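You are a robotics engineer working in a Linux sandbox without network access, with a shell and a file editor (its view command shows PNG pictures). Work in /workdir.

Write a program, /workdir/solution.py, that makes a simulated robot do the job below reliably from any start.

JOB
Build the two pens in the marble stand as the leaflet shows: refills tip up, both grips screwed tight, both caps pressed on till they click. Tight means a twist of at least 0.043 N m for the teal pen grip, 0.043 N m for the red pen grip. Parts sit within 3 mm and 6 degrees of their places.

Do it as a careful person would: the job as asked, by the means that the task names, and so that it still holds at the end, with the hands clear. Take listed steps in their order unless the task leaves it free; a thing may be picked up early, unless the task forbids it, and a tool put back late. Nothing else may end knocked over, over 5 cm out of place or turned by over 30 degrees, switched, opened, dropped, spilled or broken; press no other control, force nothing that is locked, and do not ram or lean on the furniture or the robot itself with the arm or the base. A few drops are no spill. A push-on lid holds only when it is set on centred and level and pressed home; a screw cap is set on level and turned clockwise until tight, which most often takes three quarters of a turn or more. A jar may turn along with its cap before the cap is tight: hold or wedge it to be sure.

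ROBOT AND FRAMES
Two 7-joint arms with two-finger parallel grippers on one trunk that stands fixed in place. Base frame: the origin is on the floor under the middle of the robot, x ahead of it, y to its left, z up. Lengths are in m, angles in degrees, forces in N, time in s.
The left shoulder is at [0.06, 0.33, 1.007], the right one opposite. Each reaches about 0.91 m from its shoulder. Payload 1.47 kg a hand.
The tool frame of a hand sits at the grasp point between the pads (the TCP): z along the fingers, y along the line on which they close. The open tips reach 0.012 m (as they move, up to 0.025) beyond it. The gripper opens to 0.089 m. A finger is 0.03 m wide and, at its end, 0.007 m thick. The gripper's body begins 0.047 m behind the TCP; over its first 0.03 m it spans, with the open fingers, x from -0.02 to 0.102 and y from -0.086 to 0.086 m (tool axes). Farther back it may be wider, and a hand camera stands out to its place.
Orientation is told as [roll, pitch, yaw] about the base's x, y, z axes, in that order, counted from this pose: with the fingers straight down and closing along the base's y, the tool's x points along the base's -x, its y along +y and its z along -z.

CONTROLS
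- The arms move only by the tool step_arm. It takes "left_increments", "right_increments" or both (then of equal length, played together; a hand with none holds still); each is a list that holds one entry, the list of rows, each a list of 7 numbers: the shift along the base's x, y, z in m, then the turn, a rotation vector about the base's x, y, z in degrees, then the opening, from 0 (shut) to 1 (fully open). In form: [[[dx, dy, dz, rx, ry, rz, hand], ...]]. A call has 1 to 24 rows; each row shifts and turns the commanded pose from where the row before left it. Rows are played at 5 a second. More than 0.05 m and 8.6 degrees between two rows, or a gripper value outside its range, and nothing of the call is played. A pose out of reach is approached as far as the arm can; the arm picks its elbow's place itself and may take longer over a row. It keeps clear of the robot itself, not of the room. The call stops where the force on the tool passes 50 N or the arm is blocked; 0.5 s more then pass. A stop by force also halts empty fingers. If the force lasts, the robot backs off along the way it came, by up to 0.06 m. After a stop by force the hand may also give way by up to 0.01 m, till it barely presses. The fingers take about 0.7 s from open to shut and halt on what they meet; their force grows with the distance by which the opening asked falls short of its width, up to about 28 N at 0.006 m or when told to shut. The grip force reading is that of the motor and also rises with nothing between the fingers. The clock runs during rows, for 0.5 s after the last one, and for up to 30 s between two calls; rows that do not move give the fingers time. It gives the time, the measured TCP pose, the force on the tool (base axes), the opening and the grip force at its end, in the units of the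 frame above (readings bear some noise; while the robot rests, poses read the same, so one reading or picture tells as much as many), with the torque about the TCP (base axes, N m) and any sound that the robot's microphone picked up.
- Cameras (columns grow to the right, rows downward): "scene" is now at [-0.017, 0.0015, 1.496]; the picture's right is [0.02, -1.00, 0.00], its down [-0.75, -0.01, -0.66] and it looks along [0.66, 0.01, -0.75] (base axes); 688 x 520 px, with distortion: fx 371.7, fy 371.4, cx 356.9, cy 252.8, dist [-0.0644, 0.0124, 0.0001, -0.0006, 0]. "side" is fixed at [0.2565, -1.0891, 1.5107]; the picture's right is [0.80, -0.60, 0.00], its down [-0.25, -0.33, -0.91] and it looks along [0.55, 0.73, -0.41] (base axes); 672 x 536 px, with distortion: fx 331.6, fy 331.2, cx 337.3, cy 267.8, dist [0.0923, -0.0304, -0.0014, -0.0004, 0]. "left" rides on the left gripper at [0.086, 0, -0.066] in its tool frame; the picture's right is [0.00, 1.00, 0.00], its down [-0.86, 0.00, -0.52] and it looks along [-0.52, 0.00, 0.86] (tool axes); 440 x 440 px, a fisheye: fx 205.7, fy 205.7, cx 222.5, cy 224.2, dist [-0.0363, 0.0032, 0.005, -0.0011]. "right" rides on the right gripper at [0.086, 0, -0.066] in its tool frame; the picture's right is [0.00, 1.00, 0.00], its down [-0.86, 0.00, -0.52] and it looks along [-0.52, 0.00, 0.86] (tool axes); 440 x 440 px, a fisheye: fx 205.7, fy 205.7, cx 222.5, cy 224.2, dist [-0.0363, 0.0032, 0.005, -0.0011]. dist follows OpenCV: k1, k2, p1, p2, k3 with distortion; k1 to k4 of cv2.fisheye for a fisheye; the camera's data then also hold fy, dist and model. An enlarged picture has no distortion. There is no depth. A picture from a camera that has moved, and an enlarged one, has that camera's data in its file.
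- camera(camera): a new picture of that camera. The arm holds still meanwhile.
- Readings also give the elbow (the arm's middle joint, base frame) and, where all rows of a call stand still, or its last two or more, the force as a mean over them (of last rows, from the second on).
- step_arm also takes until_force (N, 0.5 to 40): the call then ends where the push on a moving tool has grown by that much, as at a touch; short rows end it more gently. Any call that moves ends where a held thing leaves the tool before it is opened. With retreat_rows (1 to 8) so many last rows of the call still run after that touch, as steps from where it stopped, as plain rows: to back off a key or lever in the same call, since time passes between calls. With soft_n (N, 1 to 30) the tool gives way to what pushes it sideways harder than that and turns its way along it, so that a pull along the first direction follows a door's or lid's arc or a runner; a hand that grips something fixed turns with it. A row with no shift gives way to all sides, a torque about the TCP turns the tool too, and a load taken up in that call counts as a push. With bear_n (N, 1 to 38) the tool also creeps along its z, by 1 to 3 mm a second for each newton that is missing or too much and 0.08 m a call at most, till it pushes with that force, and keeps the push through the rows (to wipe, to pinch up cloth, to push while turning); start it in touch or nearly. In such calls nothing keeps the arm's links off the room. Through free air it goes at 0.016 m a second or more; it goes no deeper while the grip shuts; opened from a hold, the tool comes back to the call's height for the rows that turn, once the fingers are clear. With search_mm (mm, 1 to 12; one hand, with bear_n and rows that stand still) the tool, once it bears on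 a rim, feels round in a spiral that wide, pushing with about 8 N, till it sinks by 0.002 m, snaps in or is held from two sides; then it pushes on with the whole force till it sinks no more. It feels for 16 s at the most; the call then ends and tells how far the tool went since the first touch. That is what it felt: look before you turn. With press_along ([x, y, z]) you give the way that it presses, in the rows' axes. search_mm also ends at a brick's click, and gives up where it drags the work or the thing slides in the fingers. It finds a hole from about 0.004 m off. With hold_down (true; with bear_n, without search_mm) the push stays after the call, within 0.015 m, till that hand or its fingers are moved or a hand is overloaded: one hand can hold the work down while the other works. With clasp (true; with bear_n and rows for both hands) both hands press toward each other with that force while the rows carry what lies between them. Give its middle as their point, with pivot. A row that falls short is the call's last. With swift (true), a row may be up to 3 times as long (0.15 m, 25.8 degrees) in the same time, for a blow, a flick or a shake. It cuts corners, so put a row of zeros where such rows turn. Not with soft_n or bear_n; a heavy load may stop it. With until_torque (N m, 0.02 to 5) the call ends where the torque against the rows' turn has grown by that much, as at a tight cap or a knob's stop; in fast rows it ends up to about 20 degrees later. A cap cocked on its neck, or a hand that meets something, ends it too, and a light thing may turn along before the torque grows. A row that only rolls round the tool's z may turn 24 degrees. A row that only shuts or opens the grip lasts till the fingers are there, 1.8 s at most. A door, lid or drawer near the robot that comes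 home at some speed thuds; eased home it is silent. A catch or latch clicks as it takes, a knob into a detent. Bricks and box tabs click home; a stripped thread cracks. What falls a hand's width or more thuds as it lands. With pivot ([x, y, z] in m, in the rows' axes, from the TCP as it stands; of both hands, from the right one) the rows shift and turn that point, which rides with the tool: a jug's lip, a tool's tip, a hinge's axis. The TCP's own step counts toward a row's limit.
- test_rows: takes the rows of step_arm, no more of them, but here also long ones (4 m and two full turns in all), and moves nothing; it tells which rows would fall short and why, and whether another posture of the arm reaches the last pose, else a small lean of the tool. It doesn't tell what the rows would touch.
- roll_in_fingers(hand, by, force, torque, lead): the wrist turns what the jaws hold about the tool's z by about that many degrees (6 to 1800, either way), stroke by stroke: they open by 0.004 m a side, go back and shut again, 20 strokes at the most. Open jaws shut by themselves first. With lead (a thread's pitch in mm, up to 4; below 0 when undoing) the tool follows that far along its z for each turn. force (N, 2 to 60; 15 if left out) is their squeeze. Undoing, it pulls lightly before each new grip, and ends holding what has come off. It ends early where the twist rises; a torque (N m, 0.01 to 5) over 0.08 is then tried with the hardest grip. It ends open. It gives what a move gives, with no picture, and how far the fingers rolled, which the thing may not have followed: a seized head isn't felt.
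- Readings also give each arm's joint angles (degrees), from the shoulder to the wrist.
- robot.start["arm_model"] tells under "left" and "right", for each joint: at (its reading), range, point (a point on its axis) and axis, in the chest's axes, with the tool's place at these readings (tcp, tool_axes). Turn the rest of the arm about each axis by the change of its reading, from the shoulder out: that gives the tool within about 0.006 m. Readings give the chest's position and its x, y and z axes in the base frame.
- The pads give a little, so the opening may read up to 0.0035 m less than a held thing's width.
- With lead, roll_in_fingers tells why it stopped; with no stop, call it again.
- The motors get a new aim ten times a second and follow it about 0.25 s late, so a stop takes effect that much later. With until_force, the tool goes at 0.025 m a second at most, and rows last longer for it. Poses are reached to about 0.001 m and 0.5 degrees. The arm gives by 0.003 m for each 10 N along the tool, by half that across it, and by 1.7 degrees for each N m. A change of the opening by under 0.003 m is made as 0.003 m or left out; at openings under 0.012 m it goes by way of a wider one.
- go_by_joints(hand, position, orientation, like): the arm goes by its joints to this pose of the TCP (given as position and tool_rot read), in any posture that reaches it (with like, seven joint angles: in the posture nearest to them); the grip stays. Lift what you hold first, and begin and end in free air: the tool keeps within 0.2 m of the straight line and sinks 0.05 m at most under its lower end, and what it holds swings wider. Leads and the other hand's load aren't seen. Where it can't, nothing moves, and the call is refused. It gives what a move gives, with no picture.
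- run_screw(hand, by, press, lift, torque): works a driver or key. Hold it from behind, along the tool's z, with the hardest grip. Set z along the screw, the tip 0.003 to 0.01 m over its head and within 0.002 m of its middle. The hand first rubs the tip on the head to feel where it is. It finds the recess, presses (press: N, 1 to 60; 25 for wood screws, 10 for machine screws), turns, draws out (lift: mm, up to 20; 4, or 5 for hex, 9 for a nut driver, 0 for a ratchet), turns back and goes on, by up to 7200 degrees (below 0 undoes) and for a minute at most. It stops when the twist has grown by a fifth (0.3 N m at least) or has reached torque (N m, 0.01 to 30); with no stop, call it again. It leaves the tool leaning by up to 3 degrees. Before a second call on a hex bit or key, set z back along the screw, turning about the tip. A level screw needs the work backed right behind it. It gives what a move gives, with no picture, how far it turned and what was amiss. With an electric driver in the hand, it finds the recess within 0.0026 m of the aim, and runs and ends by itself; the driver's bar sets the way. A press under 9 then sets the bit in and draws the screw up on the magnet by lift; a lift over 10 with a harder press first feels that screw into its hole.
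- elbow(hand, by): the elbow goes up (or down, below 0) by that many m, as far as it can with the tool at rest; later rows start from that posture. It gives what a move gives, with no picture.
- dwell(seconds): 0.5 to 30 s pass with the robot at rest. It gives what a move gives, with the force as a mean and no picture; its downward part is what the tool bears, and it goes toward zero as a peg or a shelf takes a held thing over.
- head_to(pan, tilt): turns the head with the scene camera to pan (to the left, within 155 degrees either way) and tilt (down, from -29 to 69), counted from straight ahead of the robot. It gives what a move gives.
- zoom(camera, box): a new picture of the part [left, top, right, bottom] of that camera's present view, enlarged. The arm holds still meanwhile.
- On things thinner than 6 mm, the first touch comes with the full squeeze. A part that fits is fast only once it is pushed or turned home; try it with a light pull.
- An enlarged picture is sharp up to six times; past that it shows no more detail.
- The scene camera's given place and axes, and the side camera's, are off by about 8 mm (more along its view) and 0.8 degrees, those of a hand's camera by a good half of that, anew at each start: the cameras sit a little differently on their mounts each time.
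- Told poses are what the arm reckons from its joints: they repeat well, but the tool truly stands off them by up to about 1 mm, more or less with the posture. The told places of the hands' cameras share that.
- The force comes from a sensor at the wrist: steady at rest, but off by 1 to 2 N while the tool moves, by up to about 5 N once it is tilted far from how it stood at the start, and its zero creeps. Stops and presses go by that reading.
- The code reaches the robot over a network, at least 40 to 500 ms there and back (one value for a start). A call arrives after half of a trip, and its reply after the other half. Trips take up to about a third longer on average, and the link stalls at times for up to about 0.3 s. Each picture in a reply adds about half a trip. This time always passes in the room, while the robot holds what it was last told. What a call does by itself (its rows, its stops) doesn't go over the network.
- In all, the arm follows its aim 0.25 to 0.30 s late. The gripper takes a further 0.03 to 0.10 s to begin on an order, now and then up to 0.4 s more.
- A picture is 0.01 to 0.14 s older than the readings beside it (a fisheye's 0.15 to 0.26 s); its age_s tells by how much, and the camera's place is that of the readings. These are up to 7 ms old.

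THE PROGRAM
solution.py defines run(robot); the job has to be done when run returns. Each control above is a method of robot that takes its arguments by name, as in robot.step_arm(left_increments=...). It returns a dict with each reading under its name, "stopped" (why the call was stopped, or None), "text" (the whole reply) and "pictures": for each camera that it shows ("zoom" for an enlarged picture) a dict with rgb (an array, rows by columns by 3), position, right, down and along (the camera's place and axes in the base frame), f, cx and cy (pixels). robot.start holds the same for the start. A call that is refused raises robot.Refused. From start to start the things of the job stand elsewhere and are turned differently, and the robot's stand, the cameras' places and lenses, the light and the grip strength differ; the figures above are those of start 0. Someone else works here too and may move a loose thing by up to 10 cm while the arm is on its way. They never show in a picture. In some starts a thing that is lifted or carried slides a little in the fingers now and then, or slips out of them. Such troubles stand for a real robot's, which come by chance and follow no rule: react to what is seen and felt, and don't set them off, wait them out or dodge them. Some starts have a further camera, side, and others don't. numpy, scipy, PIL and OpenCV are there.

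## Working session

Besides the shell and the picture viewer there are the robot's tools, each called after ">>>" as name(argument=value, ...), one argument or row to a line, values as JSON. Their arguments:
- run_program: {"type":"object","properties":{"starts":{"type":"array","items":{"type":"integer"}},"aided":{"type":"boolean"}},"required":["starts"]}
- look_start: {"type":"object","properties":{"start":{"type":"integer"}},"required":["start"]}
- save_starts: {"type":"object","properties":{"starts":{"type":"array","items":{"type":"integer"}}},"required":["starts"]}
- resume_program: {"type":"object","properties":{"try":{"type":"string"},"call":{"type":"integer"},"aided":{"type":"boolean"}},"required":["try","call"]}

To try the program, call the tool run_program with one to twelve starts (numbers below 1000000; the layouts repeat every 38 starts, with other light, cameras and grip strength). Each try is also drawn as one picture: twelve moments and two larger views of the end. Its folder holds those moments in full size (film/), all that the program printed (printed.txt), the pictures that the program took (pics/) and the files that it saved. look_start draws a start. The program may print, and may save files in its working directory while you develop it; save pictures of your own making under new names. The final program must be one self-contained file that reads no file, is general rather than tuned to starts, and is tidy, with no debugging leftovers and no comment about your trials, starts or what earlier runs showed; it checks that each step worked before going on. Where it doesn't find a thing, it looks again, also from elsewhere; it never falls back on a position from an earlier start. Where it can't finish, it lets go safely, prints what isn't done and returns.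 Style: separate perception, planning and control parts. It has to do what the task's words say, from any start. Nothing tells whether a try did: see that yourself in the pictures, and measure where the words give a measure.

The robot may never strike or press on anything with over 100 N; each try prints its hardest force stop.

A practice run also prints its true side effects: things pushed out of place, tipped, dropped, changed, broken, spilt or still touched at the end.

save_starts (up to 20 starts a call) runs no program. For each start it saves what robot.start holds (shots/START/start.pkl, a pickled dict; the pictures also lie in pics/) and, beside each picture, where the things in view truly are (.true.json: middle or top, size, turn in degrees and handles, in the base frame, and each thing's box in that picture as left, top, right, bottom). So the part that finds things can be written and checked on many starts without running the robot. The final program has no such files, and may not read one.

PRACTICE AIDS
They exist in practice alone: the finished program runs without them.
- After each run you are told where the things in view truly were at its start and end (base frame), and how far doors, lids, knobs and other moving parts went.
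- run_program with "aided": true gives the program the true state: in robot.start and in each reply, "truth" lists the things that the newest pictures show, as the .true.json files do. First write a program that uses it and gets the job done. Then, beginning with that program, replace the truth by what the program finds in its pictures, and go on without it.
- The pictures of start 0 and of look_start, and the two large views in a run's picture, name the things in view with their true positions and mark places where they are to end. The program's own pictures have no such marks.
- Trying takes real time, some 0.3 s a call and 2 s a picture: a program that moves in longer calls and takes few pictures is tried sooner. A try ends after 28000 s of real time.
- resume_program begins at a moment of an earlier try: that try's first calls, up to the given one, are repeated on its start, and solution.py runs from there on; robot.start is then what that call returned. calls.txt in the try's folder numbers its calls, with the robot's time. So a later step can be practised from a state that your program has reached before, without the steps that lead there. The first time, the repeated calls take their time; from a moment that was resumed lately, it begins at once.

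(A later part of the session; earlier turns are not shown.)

```bash
cd /workdir; cat src/30_vision* src/45_closeup*
```

```text
# ======================================================================================
# Perception: pictures and the fitting of shapes to their edges
# ======================================================================================

def sample(image, pixels):
    """Bilinear samples of an image at pixels of any leading shape; zero outside."""
    flat = np.asarray(pixels, np.float32).reshape(-1, 2)
    padded = np.zeros((-(-len(flat) // 1024) * 1024, 2), np.float32)
    padded[:len(flat)] = flat
    values = cv2.remap(image, padded.reshape(-1, 1024, 2), None, cv2.INTER_LINEAR)
    return values.reshape(len(padded), -1)[:len(flat)].reshape(*np.shape(pixels)[:-1], -1)


class View:
    """An undistorted picture from a hand camera, with the camera's and the tool's poses."""

    def __init__(self, rgb, f, centre, camera, tool, opening):
        self.rgb, self.f, self.centre = rgb.astype(np.float32), f, np.array(centre)
        self.camera, self.tool, self.opening = camera, tool, opening
        self.size = np.array(rgb.shape[1::-1])
        self._slopes = {}

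    def project(self, points):
        local = (points - self.camera.p) @ self.camera.R
        return self.centre + self.f * local[..., :2] / np.maximum(local[..., 2:], 1e-3)

    def at_height(self, pixels, height):
        plane = (np.asarray(pixels, float) - self.centre) / self.f
        rays = np.concatenate([plane, np.ones_like(plane[..., :1])], -1) @ self.camera.R.T
        return self.camera.p + rays * (height - self.camera.p[2]) / rays[..., 2:]

    def pixel_size(self, point):
        return float((point - self.camera.p) @ self.camera.axis / self.f)

    @cached_property
    def tints(self):
        """For each colour that matters, how much each pixel has it, from 0 to 1."""
        smooth = cv2.GaussianBlur(self.rgb, (0, 0), 0.8)
        r, g, b = np.moveaxis(smooth / (smooth.max(axis=2, keepdims=True) + 12), 2, 0)
        return {'teal': ramp(np.minimum(g, b) - r - 0.6 * abs(g - b), 0.15, 0.35),
                'red': ramp(r - np.maximum(g, b) - 1.2 * np.maximum(g - b, 0), 0.12, 0.32),
                'blue': ramp(b - np.maximum(r, g) - np.maximum(g - r, 0), 0.08, 0.22),
                'gold': ramp(np.minimum(r, g) - b, 0.15, 0.40),
                'wood': ramp(np.minimum(r - g, g - b), 0.03, 0.08) * ramp(g, 0.5, 0.6)}

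    def slopes(self, blur):
        """Colour gradients along columns and rows, scaled so that a step reads as its height."""
        if blur not in self._slopes:
            smooth = cv2.GaussianBlur(np.sqrt(self.rgb + 4), (0, 0), blur)
            gain = 2.5 * np.hypot(blur, 1.0) / 8
            self._slopes[blur] = [gain * cv2.Sobel(smooth, cv2.CV_32F, *d) for d in ((1, 0), (0, 1))]
        return self._slopes[blur]

    def contrast(self, pixels, normals, blur):
        """Colour steps across and along the edges that have these normals."""
        return steps_across(*(sample(slope, pixels) for slope in self.slopes(blur)), normals)

    def normals(self, points, tangents):
        along = unit(self.project(points + 1e-4 * tangents) - self.project(points))
        return along[..., ::-1] * [1, -1]

    def shows(self, points, solids=()):
        """Which points lie in the picture, hidden neither by the hand nor by (shape, pose)s."""
        pixels = self.project(points)
        seen = np.all((pixels > 3) & (pixels < self.size - 4), axis=-1)
        toward_eye = unit(self.camera.p - points)[:, None]
        steps = np.r_[np.arange(0.0006, 0.012, 0.0006), np.arange(0.012, 0.14, 0.002)]
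        rays = points[:, None] + steps[:, None] * toward_eye
        for shape, pose in solids:
            local = pose.inverse(rays)
            near = np.all((local > shape.skin.min(axis=0)) & (local < shape.skin.max(axis=0)), axis=-1)
            near[near] = shape.contains(local[near])
            seen &= ~near.any(axis=1)
        steps = np.arange(0.04, 0.17, 0.003)
        before = steps < np.linalg.norm(points - self.camera.p, axis=-1)[:, None] + 0.001
        gaps = box_distances(self.tool.inverse(self.camera.p - steps[:, None] * toward_eye), gripper_boxes(self.opening)[:7])
        return seen & ~((gaps.min(axis=-1) < 0.0008) & before).any(axis=1)


def steps_across(gx, gy, normals):
    nx, ny = (normals[..., k:k + 1].astype(np.float32) for k in (0, 1))
    return np.linalg.norm(gx * nx + gy * ny, axis=-1), np.linalg.norm(gy * nx - gx * ny, axis=-1)


def edge_merit(across, along):
    """From 0 to 1: how clearly there is an edge that runs the expected way."""
    return np.maximum(across - 1.5 * along, 0) / (across + 1.0)


@dataclass(frozen=True)
class Freedom:
    """A way in which a pose is uncertain: a shift along, or a turn about, a direction."""
    direction: np.ndarray
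    span: float             # how far to search, to both sides; zero leaves it to the refinement
    sigma: float            # the expected error
    pivot: np.ndarray = None


def shifts(span, sigma=None):
    return [Freedom(d, span, sigma or span) for d in (EX, EY)]


def displace(points, freedoms, amounts):
    """Points moved by rows of amounts, one for each freedom: turns first, then shifts."""
    amounts = np.atleast_2d(amounts)
    moved = np.broadcast_to(points, (len(amounts),) + points.shape)
    shift = np.zeros((len(amounts), 3))
    for freedom, amount in zip(freedoms, amounts.T):
        if freedom.pivot is None:
            shift += np.outer(amount, freedom.direction)
        elif amount.any():
            rotations = turn(np.outer(amount, freedom.direction))
            moved = freedom.pivot + (moved - freedom.pivot) @ rotations.transpose(0, 2, 1)
    return moved + shift[:, None]


def displaced_pose(pose, freedoms, amounts):
    frame = displace(pose(np.vstack([np.zeros(3), np.eye(3)])), freedoms, amounts)[0]
    return Pose(frame[0], (frame[1:] - frame[0]).T)


@dataclass
class Fit:
    pose: Pose
    quality: float          # the share of the expected edges that were found
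    matches: list           # for each view: (view, points in the shape's frame, pixels, normals)


def visible_edges(view, shape, pose, solids):
    points, tangents = shape.edges(pose.inverse(view.camera.p), max(0.0006, 2 * view.pixel_size(pose.p)))
    points, tangents = pose(points), tangents @ pose.R.T
    seen = view.shows(points, [(shape, pose), *solids])
    return points[seen], view.normals(points[seen], tangents[seen])


def visible_paint(view, shape, pose, colour, solids):
    bands = [(tint, pose(points)) for tint, points in shape.paint(pose.inverse(view.camera.p), colour)]
    seen = [(tint, points[view.shows(points, solids)]) for tint, points in bands if tint]
    return [(tint, points) for tint, points in seen if len(points)]


def tint_of(views, shape, pose, colour, solids=()):
    """From 0 to 1: how well the worst of a part's coloured bands shows its colour."""
    values = {}
    for view in views:
        for tint, points in visible_paint(view, shape, pose, colour, solids):
            values.setdefault(tint, []).extend(sample(view.tints[tint], view.project(points)))
    return float(min(map(np.mean, values.values()), default=0.0 if shape.painted else 1.0))


def search_grid(views, points, freedoms):
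    """A grid over the freedoms' spans, and its pitch in pixels."""
    moves = [max(np.linalg.norm(view.project(displace(points, [f], [f.span])[0]) - view.project(points), axis=1).max()
                 for view in views) for f in freedoms]
    pitch = 2.0
    while np.prod([2 * np.round(move / pitch) + 1 for move in moves]) > 9000:
        pitch += 0.5
    counts = [int(np.round(move / pitch)) for move in moves]
    axes = [np.arange(-count, count + 1) * f.span / max(count, 1) for f, count in zip(freedoms, counts)]
    return np.array(list(itertools.product(*axes))), pitch


def search_pose(views, shape, guess, freedoms, solids, colour):
    """The best pose on a grid over the freedoms' spans, and the grid's pitch in pixels."""
    edges = [(view, *visible_edges(view, shape, guess, solids)) for view in views]
    edges = [(view, points[::1 + len(points) // 120], normals[::1 + len(points) // 120])
             for view, points, normals in edges if len(points) >= 8]
    if not edges:
        return guess, 3.0
    grid, pitch = search_grid([view for view, _, _ in edges], edges[0][1], freedoms)
    scores = -0.01 * ((grid / [f.sigma for f in freedoms]) ** 2).sum(axis=1)
    for view, points, normals in edges:
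        paint = visible_paint(view, shape, guess, colour, solids) if colour else ()
        for first in range(0, len(grid), 2000):
            chunk = slice(first, first + 2000)
            pixels = view.project(displace(points, freedoms, grid[chunk]))
            scores[chunk] += edge_merit(*view.contrast(pixels, normals, max(1.2, 0.5 * pitch))).mean(axis=1)
            for tint, painted in paint:
                pixels = view.project(displace(painted, freedoms, grid[chunk]))
                scores[chunk] += 0.4 / len(paint) * sample(view.tints[tint], pixels).mean(axis=(1, 2))
    return displaced_pose(guess, freedoms, grid[np.argmax(scores)]), pitch


def match_edges(view, points, normals, reach):
    """For each edge point the pixel of a clear step within reach, and whether there is one."""
    offsets = np.arange(-reach - 1, reach + 1.01, 0.5)
    pixels = view.project(points)
    across, along = view.contrast(pixels[:, None] + offsets[:, None] * normals[:, None], normals[:, None], 1.0)
    middle = across[:, 1:-1]
    peaks = (middle >= across[:, :-2]) & (middle > across[:, 2:]) & (middle > 1.5 * along[:, 1:-1]) & (middle > 0.45)
    merit = peaks * np.sqrt(middle) * np.exp(-0.5 * (offsets[1:-1] / reach) ** 2)
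    best, rows = merit.argmax(axis=1), np.arange(len(points))
    before, peak, after = (across[rows, best + k] for k in range(3))
    refined = offsets[best + 1] + 0.25 * (before - after) / np.minimum(before - 2 * peak + after, -1e-6)
    found = merit[rows, best] > 0
    return pixels + np.where(found, refined, 0)[:, None] * normals, found


def fit_shape(views, shape, guess, freedoms, solids=(), colour=None):
    """Fits a shape's edges to the views: a grid search, then a robust refinement."""
    pose, pitch = search_pose(views, shape, guess, freedoms, solids, colour)
    sigmas = np.array([f.sigma for f in freedoms])
    so_far = np.zeros(len(freedoms))
    fit = Fit(pose, 0.0, [])
    for reach in (pitch + 1.5, 2.5, 2.0):
        matches, expected = [], 0
        for view in views:
            points, normals = visible_edges(view, shape, pose, solids)
            expected += len(points)
            if len(points):
                pixels, found = match_edges(view, points, normals, reach)
                matches.append((view, points[found], pixels[found], normals[found]))
        if sum(len(match[1]) for match in matches) < 12:
            return Fit(pose, 0.0, [])
        here = [f if f.pivot is None else replace(f, pivot=pose(guess.inverse(f.pivot))) for f in freedoms]

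        def misses(x):
            return np.concatenate([((view.project(displace(points, here, x * sigmas)[0]) - pixels) * normals).sum(axis=1)
                                   for view, points, pixels, normals in matches])

        def residuals(x):
            miss = misses(x)
            return np.r_[miss / (1 + miss ** 2) ** 0.25, 3 * (x + so_far)]

        x = least_squares(residuals, np.zeros(len(freedoms)), max_nfev=10).x
        local = [(view, pose.inverse(points), pixels, normals) for view, points, pixels, normals in matches]
        pose, so_far = displaced_pose(pose, here, x * sigmas), so_far + x
        fit = Fit(pose, float((abs(misses(x)) < 1.5).sum() / max(expected, 24)), local)
    return fit


def calibrate_camera(fits):
    """Solves for the camera's offset on its mount from views of fixed things.

    fits holds one list of Fits for each thing, all made with the same, uncorrected mount.
    Gives the correction in the camera's frame, the things' places and the scatter in pixels."""
    def unpack(x):
        places = [np.r_[x[7 + 2 * k:9 + 2 * k], x[6]] * 0.001 + start for k, start in enumerate(starts)]
        return Pose(x[:3] * 0.001, turn(x[3:6])), places

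    def residuals(x):
        correction, places = unpack(x)
        rows = []
        for place, thing in zip(places, fits):
            for fit in thing:
                view, points, pixels, normals = fit.matches[0]
                local = (view.camera @ correction).inverse(Pose(place, fit.pose.R)(points))
                miss = ((view.centre + view.f * local[:, :2] / local[:, 2:] - pixels) * normals).sum(axis=1)
                common = normals @ np.linalg.lstsq(normals, miss, rcond=None)[0]
                rows.append((miss - common + 0.12 * common) / np.sqrt(len(miss)) / 0.15)
        return np.concatenate(rows + [x[:3] / 8, x[3:6] / 0.6])

    height = np.mean([fit.pose.p[2] for thing in fits for fit in thing])
    starts = [np.r_[np.mean([fit.pose.p[:2] for fit in thing], axis=0), height] for thing in fits]
    solution = least_squares(residuals, np.zeros(7 + 2 * len(fits)))
    return (*unpack(solution.x), float(np.sqrt(2 * solution.cost / sum(map(len, fits)))))


# ======================================================================================
# Perception: measuring from close by
# ======================================================================================

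def find_sockets(view, stand):
    """Fits of both sockets in one view of a camera that may be a little off its told place."""
    ray = unit(stand.at(STAND_TOP) - view.camera.p)
    stand = fit_shape([view], STAND, stand, shifts(0.016) + [Freedom(ray, 0.02, 0.02), Freedom(UP, 0, 3, stand.p)]).pose
    guesses = [stand @ upright(SOCKET_PLACES[colour] + STAND_TOP * UP) for colour in COLOURS]
    return [fit_shape([view], SOCKET, guess, shifts(0.003, 0.008) + [Freedom(unit(guess.p - view.camera.p), 0.006, 0.02)])
            for guess in guesses]


def refind(view, scene, part, span):
    """The pose of a loose part that is about where it was last seen, or None."""
    shape = BARREL_TOP if part.kind is BARRELS and part.stands else part.kind.shape
    freedoms = shifts(span) + [Freedom(UP, 0, 0.0004)]
    if part.kind is BARRELS or not part.stands:
        freedoms.append(Freedom(UP, 6, 8, part.middle))
    others, colour = scene.solids([part]), None if part.stands else part.colour
    fit = fit_shape([view], shape, part.pose, freedoms, others, colour)
    return fit.pose if fit.quality > 0.5 and (not colour or tint_of([view], shape, fit.pose, colour, others) > 0.15) else None


def find_in_hand(views, kind, guess, solids):
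    """The pose of a held, upright part, which may have slid or swung between the pads."""
    tool = views[0].tool
    across, forward = tool.R[:, 1], unit(np.cross(UP, tool.R[:, 1]))
    pivot = guess.at(guess.inverse(tool.at(0.012))[2])
    swinging = 2.0 if kind.shape.length > 0.04 else 0.5
    always = [Freedom(across, 0.0012, 0.001), Freedom(forward, 0, 0.5, pivot)]
    always += [Freedom(UP, 0, 2, pivot)] if kind is BARRELS else []
    firm, slid = (fit_shape(views, kind.shape, guess, always + freedoms, solids) for freedoms in (
        [Freedom(forward, 0.0015, 0.002), Freedom(UP, 0, 0.0002), Freedom(across, swinging, swinging, pivot)],
        [Freedom(forward, 0.003, 0.002), Freedom(UP, 0.012, 0.006), Freedom(across, 8, 5, pivot)]))
    fit = firm if firm.quality > slid.quality - 0.06 else slid
    return fit.pose if fit.quality > 0.45 else None


def find_pen(view, scene, colour, feature, solids):
    """Where a pen's axis passes through its socket, its barrel's top or its ring, or None."""
    height = {SOCKET: STAND_TOP - SOCKET_FLOOR, BARREL_TOP: 0.0, RING: RINGS.seat}[feature]
    guess = scene.in_pen(colour, height)
    own = [part for part in scene.pens[colour] if part.kind.shape.body == feature.body]
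    freedoms = shifts(0.004) + [Freedom(UP, 0, 0.0003)] + ([Freedom(UP, 4, 4, guess.p)] if feature is BARREL_TOP else [])
    fit = fit_shape([view], feature, guess, freedoms, scene.solids(own) + list(solids))
    return fit.pose.p - height * UP if fit.quality > 0.45 else None


def find_top_part(view, scene, part):
    """The foot of the top part of a pen, which leans as far as its socket lets it, or None."""
    fit = fit_shape([view], part.kind.shape, part.pose, shifts(0.004) + [Freedom(UP, 0, 0.0004)], scene.solids([part]))
    return fit.pose.p if fit.quality > 0.45 else None


def find_on_pen(view, scene, colour, kind):
    """How high the foot of a part stands in a pen, or None if it isn't seen there."""
    feature = {BARRELS: SOCKET, RINGS: BARREL_TOP, REFILLS: BARREL_TOP}.get(kind, RING)
    expected = scene.in_pen(colour, kind.seat)
    own = [part for part in scene.pens[colour] if part.kind is kind]
    floor = find_pen(view, scene, colour, feature, [] if own else [(kind.shape, expected)])
    if floor is None:
        return None
    guess = Pose(floor + (kind.seat + 0.003) * UP, expected.R)
    sideways = unit(np.cross(UP, guess.p - view.camera.p))
    freedoms = [Freedom(UP, 0.007, 0.02), Freedom(sideways, 0.001, 0.001)]
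    freedoms += [Freedom(UP, 4, 4, guess.p)] if kind is BARRELS else []
    fit = fit_shape([view], kind.shape, guess, freedoms, scene.solids(own))
    return fit.pose.p[2] - floor[2] if fit.quality > 0.45 else None


def find_clip(view, cap, colour):
    """The heading of the clip of an upright cap; if none is seen, it is on the far side."""
    toward_eye = heading(view.camera.p - cap.p)
    options = []
    for yaw in toward_eye + np.arange(-110, 111, 2):
        pose = upright(cap.p, yaw)
        points, normals = visible_edges(view, CLIP, pose, ())
        bar = pose([(CLIP_BAR.high[0], 0, z) for z in np.linspace(0.016, 0.040, 12)])
        tints = [sample(view.tints[tint], view.project(bar)).mean() for tint in (colour, 'wood')]
        if len(points) > 12:
            merit = edge_merit(*view.contrast(view.project(points), normals, 1.2)).mean()
            options.append((0.4 * tints[0] - 0.2 * tints[1] - merit, pose))
    cost, pose = cheapest(options)
    fit = fit_shape([view], CLIP, pose, [Freedom(UP, 0, 4, pose.p)])
    return fit.pose.yaw if cost < -0.3 and fit.quality > 0.5 else toward_eye + 180
```

```bash
cd /workdir; cat src/40_survey* src/50_kin*
```

```text
# ======================================================================================
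# Perception: finding things on the table
# ======================================================================================

PITCH = 0.001               # what a pixel of an overhead view covers on the table


def overhead_view(tiles, low, high, table):
    """Joins pictures from one place into a white-balanced one that looks straight down."""
    eye = tiles[0].camera.p
    columns, rows = np.round((np.array(high) - low)[::-1] / PITCH).astype(int)
    view = View(np.zeros((rows, columns, 3)), (eye[2] - table) / PITCH, (np.array(high) - eye[:2])[::-1] / PITCH,
                Pose(eye, np.array([-EY, -EX, -UP]).T), tiles[0].tool, tiles[0].opening)
    ground = view.at_height(np.dstack(np.meshgrid(np.arange(columns), np.arange(rows))), table)
    total = np.zeros((rows, columns, 1), np.float32)
    for tile in tiles:
        pixels = tile.project(ground)
        inside = np.minimum(pixels - 1, tile.size - 2 - pixels).min(axis=2, keepdims=True)
        weight = (ramp(inside, 0, 30) ** 2 * (tile.f / 500) ** 4).astype(np.float32)
        rgb = sample(tile.rgb, pixels)
        shared = ((weight > 0) & (total > 0))[..., 0]
        if shared.sum() > 200:
            rgb *= np.median((view.rgb[shared] + 1) / (rgb[shared] + 1), axis=0)
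        total += weight
        view.rgb += (rgb - view.rgb) * weight / np.maximum(total, 1e-12)
    colours = view.rgb[total[..., 0] > 0][::7]
    for _ in range(2):
        greyish = np.ptp(colours, axis=1) / (colours.max(axis=1) + 1)
        gain = 130 / np.median(colours[greyish <= np.percentile(greyish, 60)], axis=0)
        colours, view.rgb = colours * gain, view.rgb * gain.astype(np.float32)
    return view


def peaks(scores, count, floor, spacing):
    """Pixels of the highest local maxima."""
    highest = cv2.dilate(scores, np.ones((spacing, spacing), np.uint8))
    rows, columns = np.nonzero((scores >= highest) & (scores > floor))
    return np.c_[columns, rows][np.argsort(-scores[rows, columns])[:count]]


def annulus(inner, outer):
    reach = np.arange(-int(outer) - 1, int(outer) + 2)
    radius = np.hypot(*np.meshgrid(reach, reach))
    kernel = ((radius >= inner) & (radius <= outer)).astype(np.float32)
    return kernel / kernel.sum()


def disc(width):
    return cv2.getStructuringElement(cv2.MORPH_ELLIPSE, (2 * int(width / 2 / PITCH) + 1,) * 2)


def cover(view, solids, grow=0.003):
    """Which pixels these (shape, pose)s fill."""
    mask = np.zeros(view.rgb.shape[:2], np.uint8)
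    for shape, pose in solids:
        points = LEAFLET_SHEET if shape is LEAFLET else shape.skin
        cv2.fillConvexPoly(mask, cv2.convexHull(view.project(pose(points)).astype(np.int32)), 1)
    return cv2.dilate(mask, disc(2 * grow)) > 0


def blobs(mask, least):
    """The pixels of each connected patch of at least so many, the largest first."""
    count, labels, stats, _ = cv2.connectedComponentsWithStats(mask.astype(np.uint8))
    order = [k for k in np.argsort(-stats[:, cv2.CC_STAT_AREA]) if k and stats[k, cv2.CC_STAT_AREA] >= least]
    return [np.argwhere(labels == k)[:, ::-1].astype(np.float32) for k in order[:8]]


def best_fit(fits, floor):
    return max((fit for fit in fits if fit.quality > floor), key=lambda fit: fit.quality, default=None)


def find_stand(views, table):
    """The stand's pose, from a teal and a red collar that lie the right way apart."""
    fits = []
    for view in views:
        scale = 1 / view.pixel_size(np.r_[view.camera.p[:2], table + STAND_TOP])
        collars = []
        for colour in COLOURS:
            inner, outer = (cv2.filter2D(view.tints[colour], -1, annulus(a * scale, b * scale))
                            for a, b in ((0.010, 0.014), (0.017, 0.021)))
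            collars.append(view.at_height(peaks(inner - outer, 3, 0.25, 15), table + STAND_TOP))
        for teal, red in itertools.product(*collars):
            if abs(apart(teal, red) - 0.090) < 0.012:
                guess = upright((teal + red) / 2 - STAND_TOP * UP, heading(teal - red) - 90)
                fits.append(fit_shape([view], STAND, guess, shifts(0.004) + [
                    Freedom(unit(guess.p - view.camera.p), 0.03, 0.03), Freedom(UP, 3, 5, guess.p)]))
    fit = best_fit(fits, 0.5)
    return fit and fit.pose


def find_leaflet(views, stand):
    """The leaflet that stands behind the stand."""
    guess = stand @ upright([0.085, 0.02, 0])
    fit = fit_shape(views, LEAFLET, guess, [Freedom(stand.R[:, 0], 0.04, 0.06), Freedom(stand.R[:, 1], 0.1, 0.15),
                                            Freedom(UP, 12, 20, guess.p)], [(STAND, stand)])
    return fit.pose if fit.quality > 0.5 else None


def find_slab(views, shape, table, solids):
    """A wooden rack or board, from a patch of wood of about its size."""
    block = shape.body[0]
    area = np.prod((np.array(block.high) - block.low)[:2]) / PITCH ** 2
    fits = []
    for view in views:
        wood = (view.tints['wood'] > 0.5) & (view.rgb.max(axis=2) > 130) | (view.tints['teal'] + view.tints['red'] > 0.5)
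        wood = cv2.morphologyEx((wood & ~cover(view, solids)).astype(np.uint8), cv2.MORPH_CLOSE, disc(0.011))
        for pixels in blobs(cv2.morphologyEx(wood, cv2.MORPH_OPEN, disc(0.045)), 0.45 * area):
            middle, sides, angle = cv2.minAreaRect(pixels)
            place = view.at_height(middle, table + block.high[2]) - block.high[2] * UP
            if len(pixels) < 1.8 * area and not any(apart(place, fit.pose.p) < 0.02 and fit.quality > 0.7 for fit in fits):
                for yaw in (wrap(-angle, 180), wrap(90 - angle, 180)):
                    fits.append(fit_shape(views, shape, upright(place, yaw),
                                          shifts(0.016, 0.03) + [Freedom(UP, 6, 12, place)], solids))
    fit = best_fit(fits, 0.6)
    return fit and fit.pose


def ring_places(view, hidden):
    """Pixels round which the edges run in a circle as wide as a ring."""
    gx, gy = view.slopes(1.0)
    radius = RING_BAND.r0 / PITCH
    scores = np.zeros(view.rgb.shape[:2], np.float32)
    for angle in range(0, 180, 15):
        normal = level(angle)[:2]
        merit = edge_merit(*steps_across(gx, gy, normal))
        for reach in (-radius, radius, -0.78 * radius, 0.78 * radius):
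            scores += cv2.warpAffine(merit, np.c_[np.eye(2), reach * normal], tuple(view.size)) / 48
    return peaks(scores * ~hidden, 4, 0.22, 13)


def colour_places(view, colour, hidden, least):
    """The middle pixel and the long direction of each patch of a colour."""
    mask = cv2.morphologyEx(((view.tints[colour] > 0.5) & ~hidden).astype(np.uint8), cv2.MORPH_CLOSE, disc(0.007))
    places = []
    for pixels in blobs(mask, least):
        column, row = np.linalg.eigh(np.cov(pixels.T))[1][:, 1]
        places.append((pixels.mean(axis=0), np.array([row, column, 0])))
    return places


def taken_up(scene, view):
    """The pixels of an overhead view that are off the table or show something known."""
    parts = [(shape, pose) for shape, pose in scene.solids() if shape not in (STAND, RACK, BOARD)]
    collars = [(SOCKET, scene.in_pen(colour, STAND_TOP - SOCKET_FLOOR)) for colour in COLOURS]
    return cover(view, parts + collars + ([(LEAFLET, scene.leaflet)] if scene.leaflet else []))


def resting(scene, kind, pose):
    """The pose, brought down on to what the part rests on if it is about level with that."""
    stands = pose.axis[2] > 0.8
    middle = pose.at(kind.shape.length / 2)
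    height = scene.support(middle) + (kind.shape.length / 2 if stands else kind.radius)
    if abs(middle[2] - height) > 0.004 or not (stands or abs(pose.axis[2]) < 0.08):
        return pose
    flat = pose if stands else pose.turned(swing(pose.axis, pose.axis * [1, 1, 0]), middle)
    return flat.shifted((height - middle[2]) * UP)


def fit_loose(views, kind, colour, guess, solids):
    """Fits a part in the first view, and then its height and slope in all views. Each view
    rates the fit by itself, as the cameras agree only to a millimetre."""
    middle = guess.at(kind.shape.length / 2)
    spin = [] if guess.axis[2] > 0.8 and kind is not BARRELS else [Freedom(UP, 16, 20, middle)]
    pose = fit_shape(views[:1], kind.shape, guess, shifts(0.006, 0.01) + spin, solids, colour).pose
    middle = pose.at(kind.shape.length / 2)
    ray = unit(middle - views[0].camera.p)
    freedoms = shifts(0.001, 0.003) + [Freedom(ray, 0.014, 0.012)]
    if guess.axis[2] < 0.8:
        freedoms += [Freedom(UP, 0, 5, middle), Freedom(unit(np.cross(ray, pose.axis)), 20, 20, middle)]
    pose = fit_shape(views, kind.shape, pose, freedoms, solids, colour).pose
    qualities = [fit_shape([view], kind.shape, pose, shifts(0.0015), solids).quality for view in views]
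    return Fit(pose, (max(qualities) + np.mean(qualities)) / 2, [])


def guesses_for(scene, kind, view, pixel, direction):
    """Ways in which a part may lie or stand so that its colour shows at a pixel."""
    band, _ = kind.shape.painted[0]
    along, support = (band.z0 + band.z1) / 2, scene.support(view.at_height(pixel, scene.table + 0.015))
    middle = view.at_height(pixel, support + kind.radius)
    on_a_flat = upright(np.zeros(3), 90 if kind is BARRELS else 0)
    return ([lying(middle - along * axis, axis) @ on_a_flat for axis in (direction, -direction)]
            + [upright(view.at_height(pixel, support + along) - along * UP)])


def identify(scene, views, colour, candidates):
    """The best of the (kind, guess) candidates as a Part, or None if none of them fits."""
    options = []
    for kind, guess in candidates:
        fit = fit_loose(views, kind, colour, guess, scene.solids())
        tint = tint_of(views, kind.shape, fit.pose, colour, scene.solids())
        if fit.quality > 0.45 and tint > 0.2:
            options.append((-fit.quality - 0.5 * tint, Part(kind, colour if kind.coloured else None, resting(scene, kind, fit.pose))))
    best = cheapest(options)


def find_racked(scene, views):
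    """The parts that stand in the rack."""
    slots = [Part(kind, None, scene.rack @ upright([kind.slot[0], y, kind.slot[1]]))
             for kind in KINDS if kind.slot for y in RACK_COLUMNS]
    found = []
    for part in slots:
        shape = part.kind.shape
        solids = scene.solids() + [(other.kind.shape, other.pose) for other in slots if other is not part]
        fits = [fit_shape([view], shape, part.pose, shifts(0.002, 0.003), solids) for view in views]
        tints = {colour: max(tint_of([view], shape, fit.pose, colour, solids) for view, fit in zip(views, fits))
                 for colour in COLOURS}
        colour = max(tints, key=tints.get) if part.kind.coloured else None
        if max(fit.quality for fit in fits) > 0.5 and scene.missing(part.kind, colour) > 0:
            found.append(Part(part.kind, colour, part.pose))
    return found


def find_loose(scene, view, close_up):
    """Adds the missing parts that an overhead view shows to the scene."""
    def add(colour, candidates, reach):
        place = candidates[0][1].at(candidates[0][0].shape.length / 2)
        if all(apart(place, part.middle) > 0.01 for part in scene.loose):
            part = identify(scene, close_up(place, reach), colour, candidates)
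            scene.loose += [part] if part else []

    for colour in COLOURS:
        for pixel, direction in colour_places(view, colour, taken_up(scene, view), 60):
            kinds = [kind for kind in KINDS if kind.coloured and scene.missing(kind, colour) > 0]
            if kinds:
                add(colour, [(kind, guess) for kind in kinds for guess in guesses_for(scene, kind, view, pixel, direction)],
                    0.015 + max(kind.shape.length for kind in kinds) / 2)
    for pixel in ring_places(view, taken_up(scene, view)) if scene.missing(RINGS) > 0 else ():
        if scene.missing(RINGS) > 0:
            support = scene.support(view.at_height(pixel, scene.table + 0.015))
            add(None, [(RINGS, upright(view.at_height(pixel, support + RING_BAND.z1) - RING_BAND.z1 * UP))], 0.02)
    for pixel, _ in colour_places(view, 'blue', taken_up(scene, view), 6):
        if scene.missing(REFILLS) > 0:
            guess = guesses_for(scene, REFILLS, view, pixel, EX)[0]
            fit = fit_shape([view], REFILL, guess, shifts(0.002) + [Freedom(UP, 180, 1e4, guess.at(0.003))], scene.solids())
            if fit.quality > 0.4:
                add('blue', [(REFILLS, fit.pose)], 0.075)


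def follow_stand(scene, views, close_up):
    """Notes where the stand is now, should it have been moved."""
    scene.loose, scene.rack, scene.board = [], None, None
    if max(fit_shape([view], STAND, scene.stand, shifts(0.002), scene.solids()).quality for view in views) > 0.5:
        return
    stand = find_stand(views, scene.table)
    if not stand:
        raise Trouble('the stand was not found')
    scene.move_stand(upright([*stand.p[:2], scene.table], stand.yaw))
    scene.move_stand(fit_shape(close_up(stand.at(STAND_TOP), 0.09), STAND, scene.stand,
                               shifts(0.008) + [Freedom(UP, 2, 3, scene.stand.p)], scene.solids()).pose)


def survey(scene, views, close_up):
    """Finds the stand, leaflet, rack, board and loose parts anew in overhead views.

    close_up(place, reach) gives enlarged views of a place, the steepest first."""
    follow_stand(scene, views, close_up)
    scene.leaflet = find_leaflet(views, scene.stand)
    known = [(STAND, scene.stand)] + ([(LEAFLET, scene.leaflet)] if scene.leaflet else [])
    scene.rack = find_slab(views, RACK, scene.table, known)
    scene.board = find_slab(views, BOARD, scene.table, known + ([(RACK, scene.rack)] if scene.rack else []))
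    if scene.rack:
        scene.loose += find_racked(scene, close_up(scene.rack.at(0.06), 0.09))
    for view in views:
        find_loose(scene, view, close_up)


# ======================================================================================
# Planning: the arms' reach and postures
# ======================================================================================

@dataclass
class Posture:
    """How an arm stands for a tool pose when its elbow is up."""
    wrist: np.ndarray
    stretch: float          # from the shoulder to the wrist
    bend: float             # of the wrist, downward
    twist: float            # of the forearm
    roll: float             # of the tool


class ArmModel:
    """The geometry of one arm, from the model that the robot tells."""

    def __init__(self, start, side):
        model = start['arm_model'][side]
        chest = Pose(np.array(start['chest position'], float), np.array(start['chest axes'], float).T)
        points = chest(model['point'])
        self.side = side
        self.shoulder, elbow, wrist = points[1], points[3], points[5]
        self.upper, self.fore = np.linalg.norm(elbow - self.shoulder), np.linalg.norm(wrist - elbow)
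        self.crook = 90 - abs(angle_between(chest.R @ model['axis'][4], wrist - elbow) - 90)
        wrist = (chest @ Pose(np.array(model['tcp']), np.array(model['tool_axes']).T)).inverse(wrist)
        self.wrist_back, self.wrist_offset = -wrist[2], np.hypot(*wrist[:2])

    def spare_reach(self, tool):
        """By how much the arm is short of full stretch at a tool pose."""
        shoulder = tool.inverse(self.shoulder)
        return self.upper + self.fore - np.hypot(shoulder[2] + self.wrist_back, np.hypot(*shoulder[:2]) - self.wrist_offset)

    def bearing(self, point):
        return heading(point - self.shoulder)

    def within_reach(self, tool, spare=0.012):
        """The pose, drawn in toward the shoulder as far as needed."""
        for _ in range(4):
            tool = tool.shifted(min(self.spare_reach(tool) - spare, 0) * level(self.bearing(tool.p)))
        return tool

    def posture(self, tool):
        back = tool.at(-self.wrist_back)
        outward = level(self.bearing(tool.p))
        for _ in range(4):
            wrist = back - self.wrist_offset * outward
            stretch = np.linalg.norm(wrist - self.shoulder)
            along, across = (wrist - self.shoulder) / stretch, level(self.bearing(wrist) + 90)
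            out = min((self.upper ** 2 - self.fore ** 2 + stretch ** 2) / (2 * stretch), self.upper)
            elbow = self.shoulder + out * along + np.sqrt(self.upper ** 2 - out ** 2) * np.cross(along, across)
            forearm = turn(across * self.crook) @ unit(wrist - elbow)
            hinge = unit(np.cross(forearm, tool.axis) + 1e-6 * across)
            sign = np.sign(hinge @ across)
            outward = sign * np.cross(tool.axis, hinge)
        return Posture(wrist, stretch, sign * angle_between(forearm, tool.axis),
                       angle_between(sign * hinge, across), angle_between(outward, tool.R[:, 0]))

    def strain(self, tool):
        """How awkward a tool pose is for the arm: near 0 when easy, infinite when ruled out."""
        spare = self.spare_reach(tool)
        if spare < 0.006:
            return np.inf
        posture = self.posture(tool)
        if posture.stretch < 0.22 or posture.roll > 160 or posture.twist > 75:
            return np.inf
        return float(3 * ramp(-spare, -0.035, 0) ** 2 + 3 * ramp(-posture.stretch, -0.33, -0.22) ** 2
                     + 2 * ramp(-abs(posture.bend), -22, 0) + (posture.twist / 50) ** 2 + (posture.roll / 150) ** 2)
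```

```bash
cd /workdir; cat src/60_planning*
```

```text
# ======================================================================================
# Planning: routes through the air
# ======================================================================================

def attitude(arm, tool):
    """A tool's lean across and along the arm's plane, and its roll from that plane."""
    axes = turn(-UP * arm.bearing(tool.p)) @ tool.R
    lean = swing(-UP, axes[:, 2])
    return np.r_[turn_vector(lean)[:2], heading((lean.T @ axes)[:, 0])]


def with_attitude(arm, point, angles):
    return Pose(np.array(point, float), turn(UP * arm.bearing(point)) @ turn([*angles[:2], 0]) @ tool_axes(angles[2], 0))


def in_plane(arm, point, tilt, roll=0.0):
    """A tool pose that leans straight away from the shoulder."""
    return with_attitude(arm, point, (0, -tilt, roll))


def traverse(arm, start, goal):
    """Poses from one to another that keep the tool's roll in range, and that straighten the
    wrist only with the tool in the arm's plane, where that doesn't wind the forearm up."""
    def stations(tool):
        angles = attitude(arm, tool)
        detour = [angles * [0, 1, 0], np.array([0, -20, 0])] if arm.posture(tool).bend < 12 else []
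        return [np.r_[tool.p, a] for a in [angles] + detour]

    poses, way = [start], stations(start) + stations(goal)[::-1]
    for a, b in zip(way[:-1], way[1:]):
        count = int(max(np.linalg.norm((b - a)[:3]) / 0.035, np.linalg.norm((b - a)[3:]) / 7)) + 1
        poses += [with_attitude(arm, s[:3], s[3:]) for s in np.linspace(a, b, count + 1)[1:]]
    return poses


def aloft(scene, arm, tool, opening, load=()):
    """The pose, moved as needed to be above all things, off the leaflet and within reach."""
    boxes = gripper_boxes(opening)
    lowest = tool(np.vstack([box_corners(boxes), *load]))[:, 2].min()
    tool = arm.within_reach(tool.shifted(UP * max(scene.ceiling() + 0.022 - lowest, 0)))
    while box_distances(tool.inverse(scene.leaflet_sheet()), boxes).min() < 0.02:
        tool = tool.shifted(-0.008 * EX)
    return tool


def climb(arm, low, high):
    """Poses from a low one to one above it, which go straight up as long as the reach allows."""
    spare = min(arm.spare_reach(low), 0.012)
    heights = np.linspace(0, high.p[2] - low.p[2], 2 + int((high.p[2] - low.p[2]) / 0.03))[1:]
    bend = [np.r_[(high.p - low.p)[:2], 0] * ramp(h, 0.6 * heights[-1], heights[-1] + 1e-6) for h in heights]
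    return [low] + [arm.within_reach(low.shifted(h * UP + b), spare) for h, b in zip(heights, bend)] + [high]


def route(scene, arm, start, goal, opening, load=()):
    """The legs of a way up, across and down; load holds points of a held part in the tool frame."""
    height = max(aloft(scene, arm, tool, opening, load).p[2] for tool in (start, goal))
    ends = [tool.shifted(UP * (height - tool.p[2])) for tool in (start, goal)]
    across = [aloft(scene, arm, tool, opening, load) for tool in traverse(arm, *ends)]
    return [climb(arm, start, across[0]), across, climb(arm, goal, across[-1])[::-1]]


def viewpoints(scene, arm, target, opening):
    """Tool poses aloft from which the camera sees a point at a slant, the best first."""
    options = []
    for side in (0, -30, 30, -60, 60):
        eye, tools = target - 0.14 * level(side), []
        for tilt in (30, 20):
            tool = in_plane(arm, eye, tilt)
            tool = aloft(scene, arm, tool.shifted(-(tool.R @ CAMERA_MOUNT.p) * [1, 1, 0]), opening)
            camera = tool @ CAMERA_MOUNT
            off_axis = angle_between(camera.axis, target - camera.p)
            tools.append((min(arm.strain(tool), 20) + abs(side) / 30 + max(off_axis - 45, 0) / 5, tool))
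        options.append(cheapest(tools))
    return [tool for _, tool in sorted(options, key=lambda option: option[0])]


# ======================================================================================
# Planning: grasps, placings and sweeps
# ======================================================================================

MARGINS = np.array([0.001, 0.002, 0.003, 0.003, 0.004, 0.004, 0.004, 0.005, 0.005, 0.005, 0.005, 0.008])
WRIST_ROOM = 0.075
TIP_HEIGHT = 0.0013         # of the finger tips over what a low part lies on
STANDING_TILTS = {30: 0.0, 22: 0.1, 14: 0.3, 37: 0.4, 45: 1.0, 5: 1.0}      # each with its drawback
LYING_TILTS = {78: 0.0, 70: 0.2, 84: 0.3, 62: 0.6, 54: 1.3, 90: 0.6}
FINGER_GAPS = {0.007: 0.0, 0.0045: 0.5, 0.0027: 1.5}


class Surroundings:
    """What the hand has to keep clear of at one place."""

    def __init__(self, scene, place, floor, without):
        points = scene.obstacles(without)
        near = np.linalg.norm((points - place)[:, :2], axis=1) < 0.36
        self.points = points[near & (points[:, 2] > floor + 0.001)]
        self.floor, self.failed_grasps = floor, scene.failed_grasps

    def crowding(self, arm, tool, opening):
        """Near 0 where the hand and wrist have room, infinite where they would touch something."""
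        wrist = arm.posture(tool).wrist
        if min(np.linalg.norm(self.points - wrist, axis=1).min(), wrist[2] - self.floor) < WRIST_ROOM:
            return np.inf
        boxes = gripper_boxes(opening)
        local = tool.inverse(self.points)
        local = local[(abs(local[:, 1]) < 0.11) & (abs(local[:, 0] - 0.03) < 0.11) & (local[:, 2] < 0.05)]
        heights = tool(box_corners(boxes[1:]))[:, 2].reshape(len(boxes) - 1, -1).min(axis=1) - self.floor
        slack = (np.minimum(box_distances(local, boxes).min(axis=0, initial=1), np.r_[1, heights]) - MARGINS).min()
        return np.inf if slack < 0 else 2.5 * float(ramp(-slack, -0.007, 0)) ** 2


def low_corner(kind):
    """The corner of the pads, in the tool frame, that is lowest when they hold a part upright."""
    return np.array([-PAD_HALF_WIDTH, 0, tip_reach(kind.widths[0])])


def standing_grasp(kind, azimuth, tilt, hold):
    """The tool's pose in the frame of an upright part; the pads' contact begins just above hold."""
    axes = tool_axes(azimuth, tilt)
    behind = min(PAD_HALF_WIDTH, 0.002 / np.tan(np.radians(max(tilt, 1))))
    return Pose(hold * UP - behind * level(azimuth) - axes @ low_corner(kind), axes)


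def lying_grasp(kind, tilt, hold, depth):
    """The tool's pose in the frame of a lying part, whose x points down, for a tool that has
    this tilt once the part is upright. None if the pads would hardly reach the part."""
    axes, slope = tool_axes(0, tilt), np.tan(np.radians(abs(90 - tilt)))
    along_tip, along_side = min(depth / max(slope, 1e-6), 2 * PAD_HALF_WIDTH), depth * slope
    reach = (along_tip + along_side) / 2
    if min(hold + reach, kind.shape.length - 0.002) - max(hold - reach, 0) < 0.005:
        return None
    sign = 1 if tilt <= 90 else -1
    corner = np.array([depth, 0, hold + sign * (along_tip - along_side) / 2])
    return Pose(corner - axes @ (low_corner(kind) * [-sign, 1, 1]), axes)


def grasp_families(part):
    """Yields (drawback, tool poses); the poses of a family hold the part in the same way."""
    kind = part.kind
    if part.stands:
        frame = upright(part.middle - UP * kind.shape.length / 2, part.pose.yaw)
        azimuths = range(0, 360, 60 if kind is BARRELS else 12)
        for (rank, hold), (tilt, drawback) in itertools.product(enumerate(kind.standing_holds), STANDING_TILTS.items()):
            yield drawback + 0.5 * rank, [frame @ standing_grasp(kind, a, tilt, hold) for a in azimuths]
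    else:
        depths = {0.0035: 0.7, kind.radius - TIP_HEIGHT: 0.0} if kind.radius > 0.008 else {kind.radius - TIP_HEIGHT: 0.0}
        for (rank, hold), tilt, depth in itertools.product(enumerate(kind.lying_holds), LYING_TILTS, depths):
            grasp = lying_grasp(kind, tilt, hold, depth)
            if grasp:
                yield LYING_TILTS[tilt] + depths[depth] + 0.2 * rank, [lying(part.pose.p, part.pose.axis) @ grasp]


def release_height(kind, held):
    """How far down in the pen the hand can bring a part that it holds like this."""
    return max(kind.seat + kind.travel, kind.pad_limit - held.inverse(low_corner(kind))[2])


def lifting_strain(arm, tool, lift):
    """The strain at a pose from which the tool also has to go straight up."""
    return arm.strain(tool) if arm.spare_reach(tool.shifted(lift * UP)) > 0.004 else np.inf


def plan_placing(scene, arm, part, held, colour):
    """(cost, yaw) for the best turn in which an arm can bring a held part into a pen, or None."""
    kind, low = part.kind, release_height(part.kind, held)
    if low > kind.engaged - 0.001:
        return None
    seat = scene.in_pen(colour, low)
    around = Surroundings(scene, seat.p, scene.table, [part, *scene.pens[colour]])
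    options = []
    for yaw in range(0, 360, 60 if kind is BARRELS else 10):
        tool = seat @ upright(np.zeros(3), yaw) @ held.inverse
        cost = lifting_strain(arm, tool, kind.entry + 0.012 - low)
        if np.isfinite(cost):
            options.append((cost + around.crowding(arm, tool, kind.widths[1] + 0.012), yaw))
    return cheapest(options)


@dataclass
class Pick:
    side: str
    part: Part
    held: Pose              # the part's pose in the tool frame
    width: float            # the most that it measures between the pads
    gap: float              # left on either side of it as the fingers come down

    @property
    def opening(self):
        return self.width + 2 * self.gap

    @property
    def tool(self):
        return self.part.pose @ self.held.inverse


def pick_options(arm, part, tools, width, around):
    """Yields (cost, Pick) for those of the tool poses at which the arm can take the part."""
    for tool in tools:
        strain = lifting_strain(arm, tool, 0.07 if part.kind.slot else 0.03)
        strain += sum(2 for failed in around.failed_grasps if max(np.array(tool.gap(failed)) / [0.012, 15]) < 1)
        for gap, drawback in FINGER_GAPS.items() if np.isfinite(strain) else ():
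            crowding = around.crowding(arm, tool, width + 2 * gap)
            yield strain + drawback + crowding, Pick(arm.side, part, tool.inverse @ part.pose, width, gap)
            if crowding < 0.5:
                break


def surroundings_of(scene, part):
    return Surroundings(scene, part.middle, min(scene.support(part.middle), part.middle[2] - 0.002), [part])


def plan_pick(scene, arms, parts, colour):
    """The best way to take one of the parts so that the same hand can bring it into a pen."""
    best = (np.inf, None)
    for part in parts:
        around = surroundings_of(scene, part)
        for (drawback, tools), arm in itertools.product(sorted(grasp_families(part), key=lambda f: f[0]), arms):
            picking = drawback < best[0] and cheapest(pick_options(arm, part, tools, part.kind.widths[1], around))
            if picking and drawback + picking[0] < best[0]:
                placing = plan_placing(scene, arm, part, picking[1].held, colour)
                if placing and drawback + picking[0] + placing[0] < best[0]:
                    best = (drawback + picking[0] + placing[0], picking[1])
    return best[1]


def carrying_grasps(part):
    """Yields (drawback, tool pose, width) of all grasps that will do for shifting a part."""
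    kind, half_turn = part.kind, Pose(np.zeros(3), turn(UP * 180))
    for drawback, tools in grasp_families(part):
        for tool in tools + ([] if part.stands else [tools[0] @ half_turn]):
            yield drawback, tool, kind.widths[1]
    if not part.stands and 0.02 < kind.shape.length < 0.06:
        for side, tilt, offset in itertools.product((90, -90), (0, 20, -20), (0, 0.006, -0.006, 0.011, -0.011)):
            axes = tool_axes(heading(part.pose.axis) + side, tilt)
            tip = part.middle + offset * level(heading(axes[:, 0])) + (0.002 + PAD_HALF_WIDTH * abs(axes[2, 0]) - kind.radius) * UP
            yield 1 + abs(tilt) / 20 + 80 * abs(offset), Pose(tip - tip_reach(kind.shape.length) * axes[:, 2], axes), kind.shape.length


def free_places(scene, part):
    """Places on the table before the stand that have room round them, the roomiest first."""
    obstacles = scene.obstacles([part])
    places = [scene.stand([x, y, 0]) for x in np.arange(-0.18, -0.09, 0.02) for y in np.arange(-0.2, 0.13, 0.02)]
    rooms = [min(np.linalg.norm((obstacles - place)[:, :2], axis=1).min(), 0.075)
             - 0.05 * apart(place, scene.stand([-0.14, 0, 0])) for place in places]
    return [places[k] for k in np.argsort(rooms)[::-1][:40:3]]


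def plan_putting(scene, arms, side, part, held, colour):
    """A pose on the table where a hand can put a part down, to be taken on from there."""
    arm = next(arm for arm in arms if arm.side == side)
    for place, yaw in itertools.product(free_places(scene, part), (0, 45, -45, 90, -90)):
        if part.stands:
            rest = upright(place, part.pose.yaw + yaw)
        else:
            rest = lying(place + part.kind.radius * UP - level(yaw) * part.kind.shape.length / 2, level(yaw))
            rest = Pose(rest.p, rest.R @ lying(rest.p, part.pose.axis).R.T @ part.pose.R)
        tool, moved = rest @ held.inverse, replace(part, pose=rest)
        around = Surroundings(scene, place, scene.table, [part])
        if arm.strain(tool) < 4 and around.crowding(arm, tool, 0.06) < 1 and plan_pick(scene.with_part(part, moved), arms, [moved], colour):
            return rest
    return None


def plan_shift(scene, arms, parts, colour):
    """(Pick, resting pose) to shift a part that no hand can take straight into a pen, or None."""
    for part, arm in itertools.product(parts, arms):
        around = surroundings_of(scene, part)
        best = cheapest((drawback + cost, pick) for drawback, tool, width in carrying_grasps(part)
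                        for cost, pick in pick_options(arm, part, [tool], width, around))
        rest = best and plan_putting(scene, arms, arm.side, part, best[1].held, colour)
        if rest:
            return best[1], rest
    return None


@dataclass
class Sweep:
    """A range of azimuths over which a hand can swing round a pen while it holds its top part."""
    side: str
    kind: Kind
    tilt: float
    low: float
    high: float

    @property
    def opening(self):
        return self.kind.widths[1] + 0.012

    def tool(self, foot, azimuth):
        return upright(foot) @ standing_grasp(self.kind, azimuth, self.tilt, self.kind.standing_holds[0])

    def arc(self, tool, foot, azimuth, step):
        """Poses that swing a tool round the pen to an azimuth."""
        middle = (self.low + self.high) / 2
        by = azimuth - middle - wrap(heading(np.cross(UP, tool.R[:, 1])) - middle)
        return [tool.turned(turn(UP * angle), foot) for angle in np.linspace(0, by, 2 + int(abs(by) / (step + 0.01)))[1:]]

    def stroke_for(self, clip, by):
        """The azimuths at which to grip a cap and to let it go, best with the pads off its clip."""
        options = []
        for azimuth in np.arange(self.low, self.high + 1, 2.0):
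            end = np.clip(azimuth + by, self.low, self.high)
            off_centre = abs(azimuth + end - self.low - self.high) / 2
            options.append((abs(azimuth + by - end) / 25 + ramp(abs(wrap(azimuth - clip, 180)), 20, 40) + off_centre / 300,
                            azimuth, end))
        return cheapest(options)[1:]


def plan_sweep(scene, arms, part, colour):
    """The widest sweep round a pen, with the tool as upright as the reach allows."""
    around = Surroundings(scene, part.pose.p, scene.table, scene.pens[colour])
    options = []
    for arm, tilt in itertools.product(arms, (0, 8, 15, 22, 30, 37)):
        sweep = Sweep(arm.side, part.kind, tilt, 0, 0)
        azimuths = arm.bearing(part.pose.p) + np.arange(-120, 121, 10)
        tools = [sweep.tool(part.pose.p, azimuth) for azimuth in azimuths]
        free = [arm.spare_reach(tool) > 0.014 and arm.strain(tool) < 3.5
                and around.crowding(arm, tool, sweep.opening) < 1 for tool in tools]
        for is_free, group in itertools.groupby(zip(free, azimuths), key=lambda pair: pair[0]):
            span = [azimuth for _, azimuth in group]
            if is_free and len(span) > 4:
                options.append((span[0] - span[-1] + 2 * tilt, replace(sweep, low=span[0], high=span[-1])))
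    best = cheapest(options)
    if not best:
        raise Trouble(f'no hand can swing round the {colour} pen')
    return best[1]


def plan_press(arms, top):
    """(side, tool pose) to set the shut finger tips on a point: flat, or else with their lower edge."""
    options = []
    for arm, tilt in itertools.product(arms, (0, 8, 15, 22, 30)):
        axes = tool_axes(arm.bearing(top), tilt)
        tool = Pose(top - axes @ [0.001 - PAD_HALF_WIDTH if tilt else 0, 0, tip_reach(0)], axes)
        options.append((lifting_strain(arm, tool, 0.03) + tilt / 10, arm.side, tool))
    best = cheapest(options)
    if not best:
        raise Trouble('no hand reaches the top of the pen')
    return best[1:]
```

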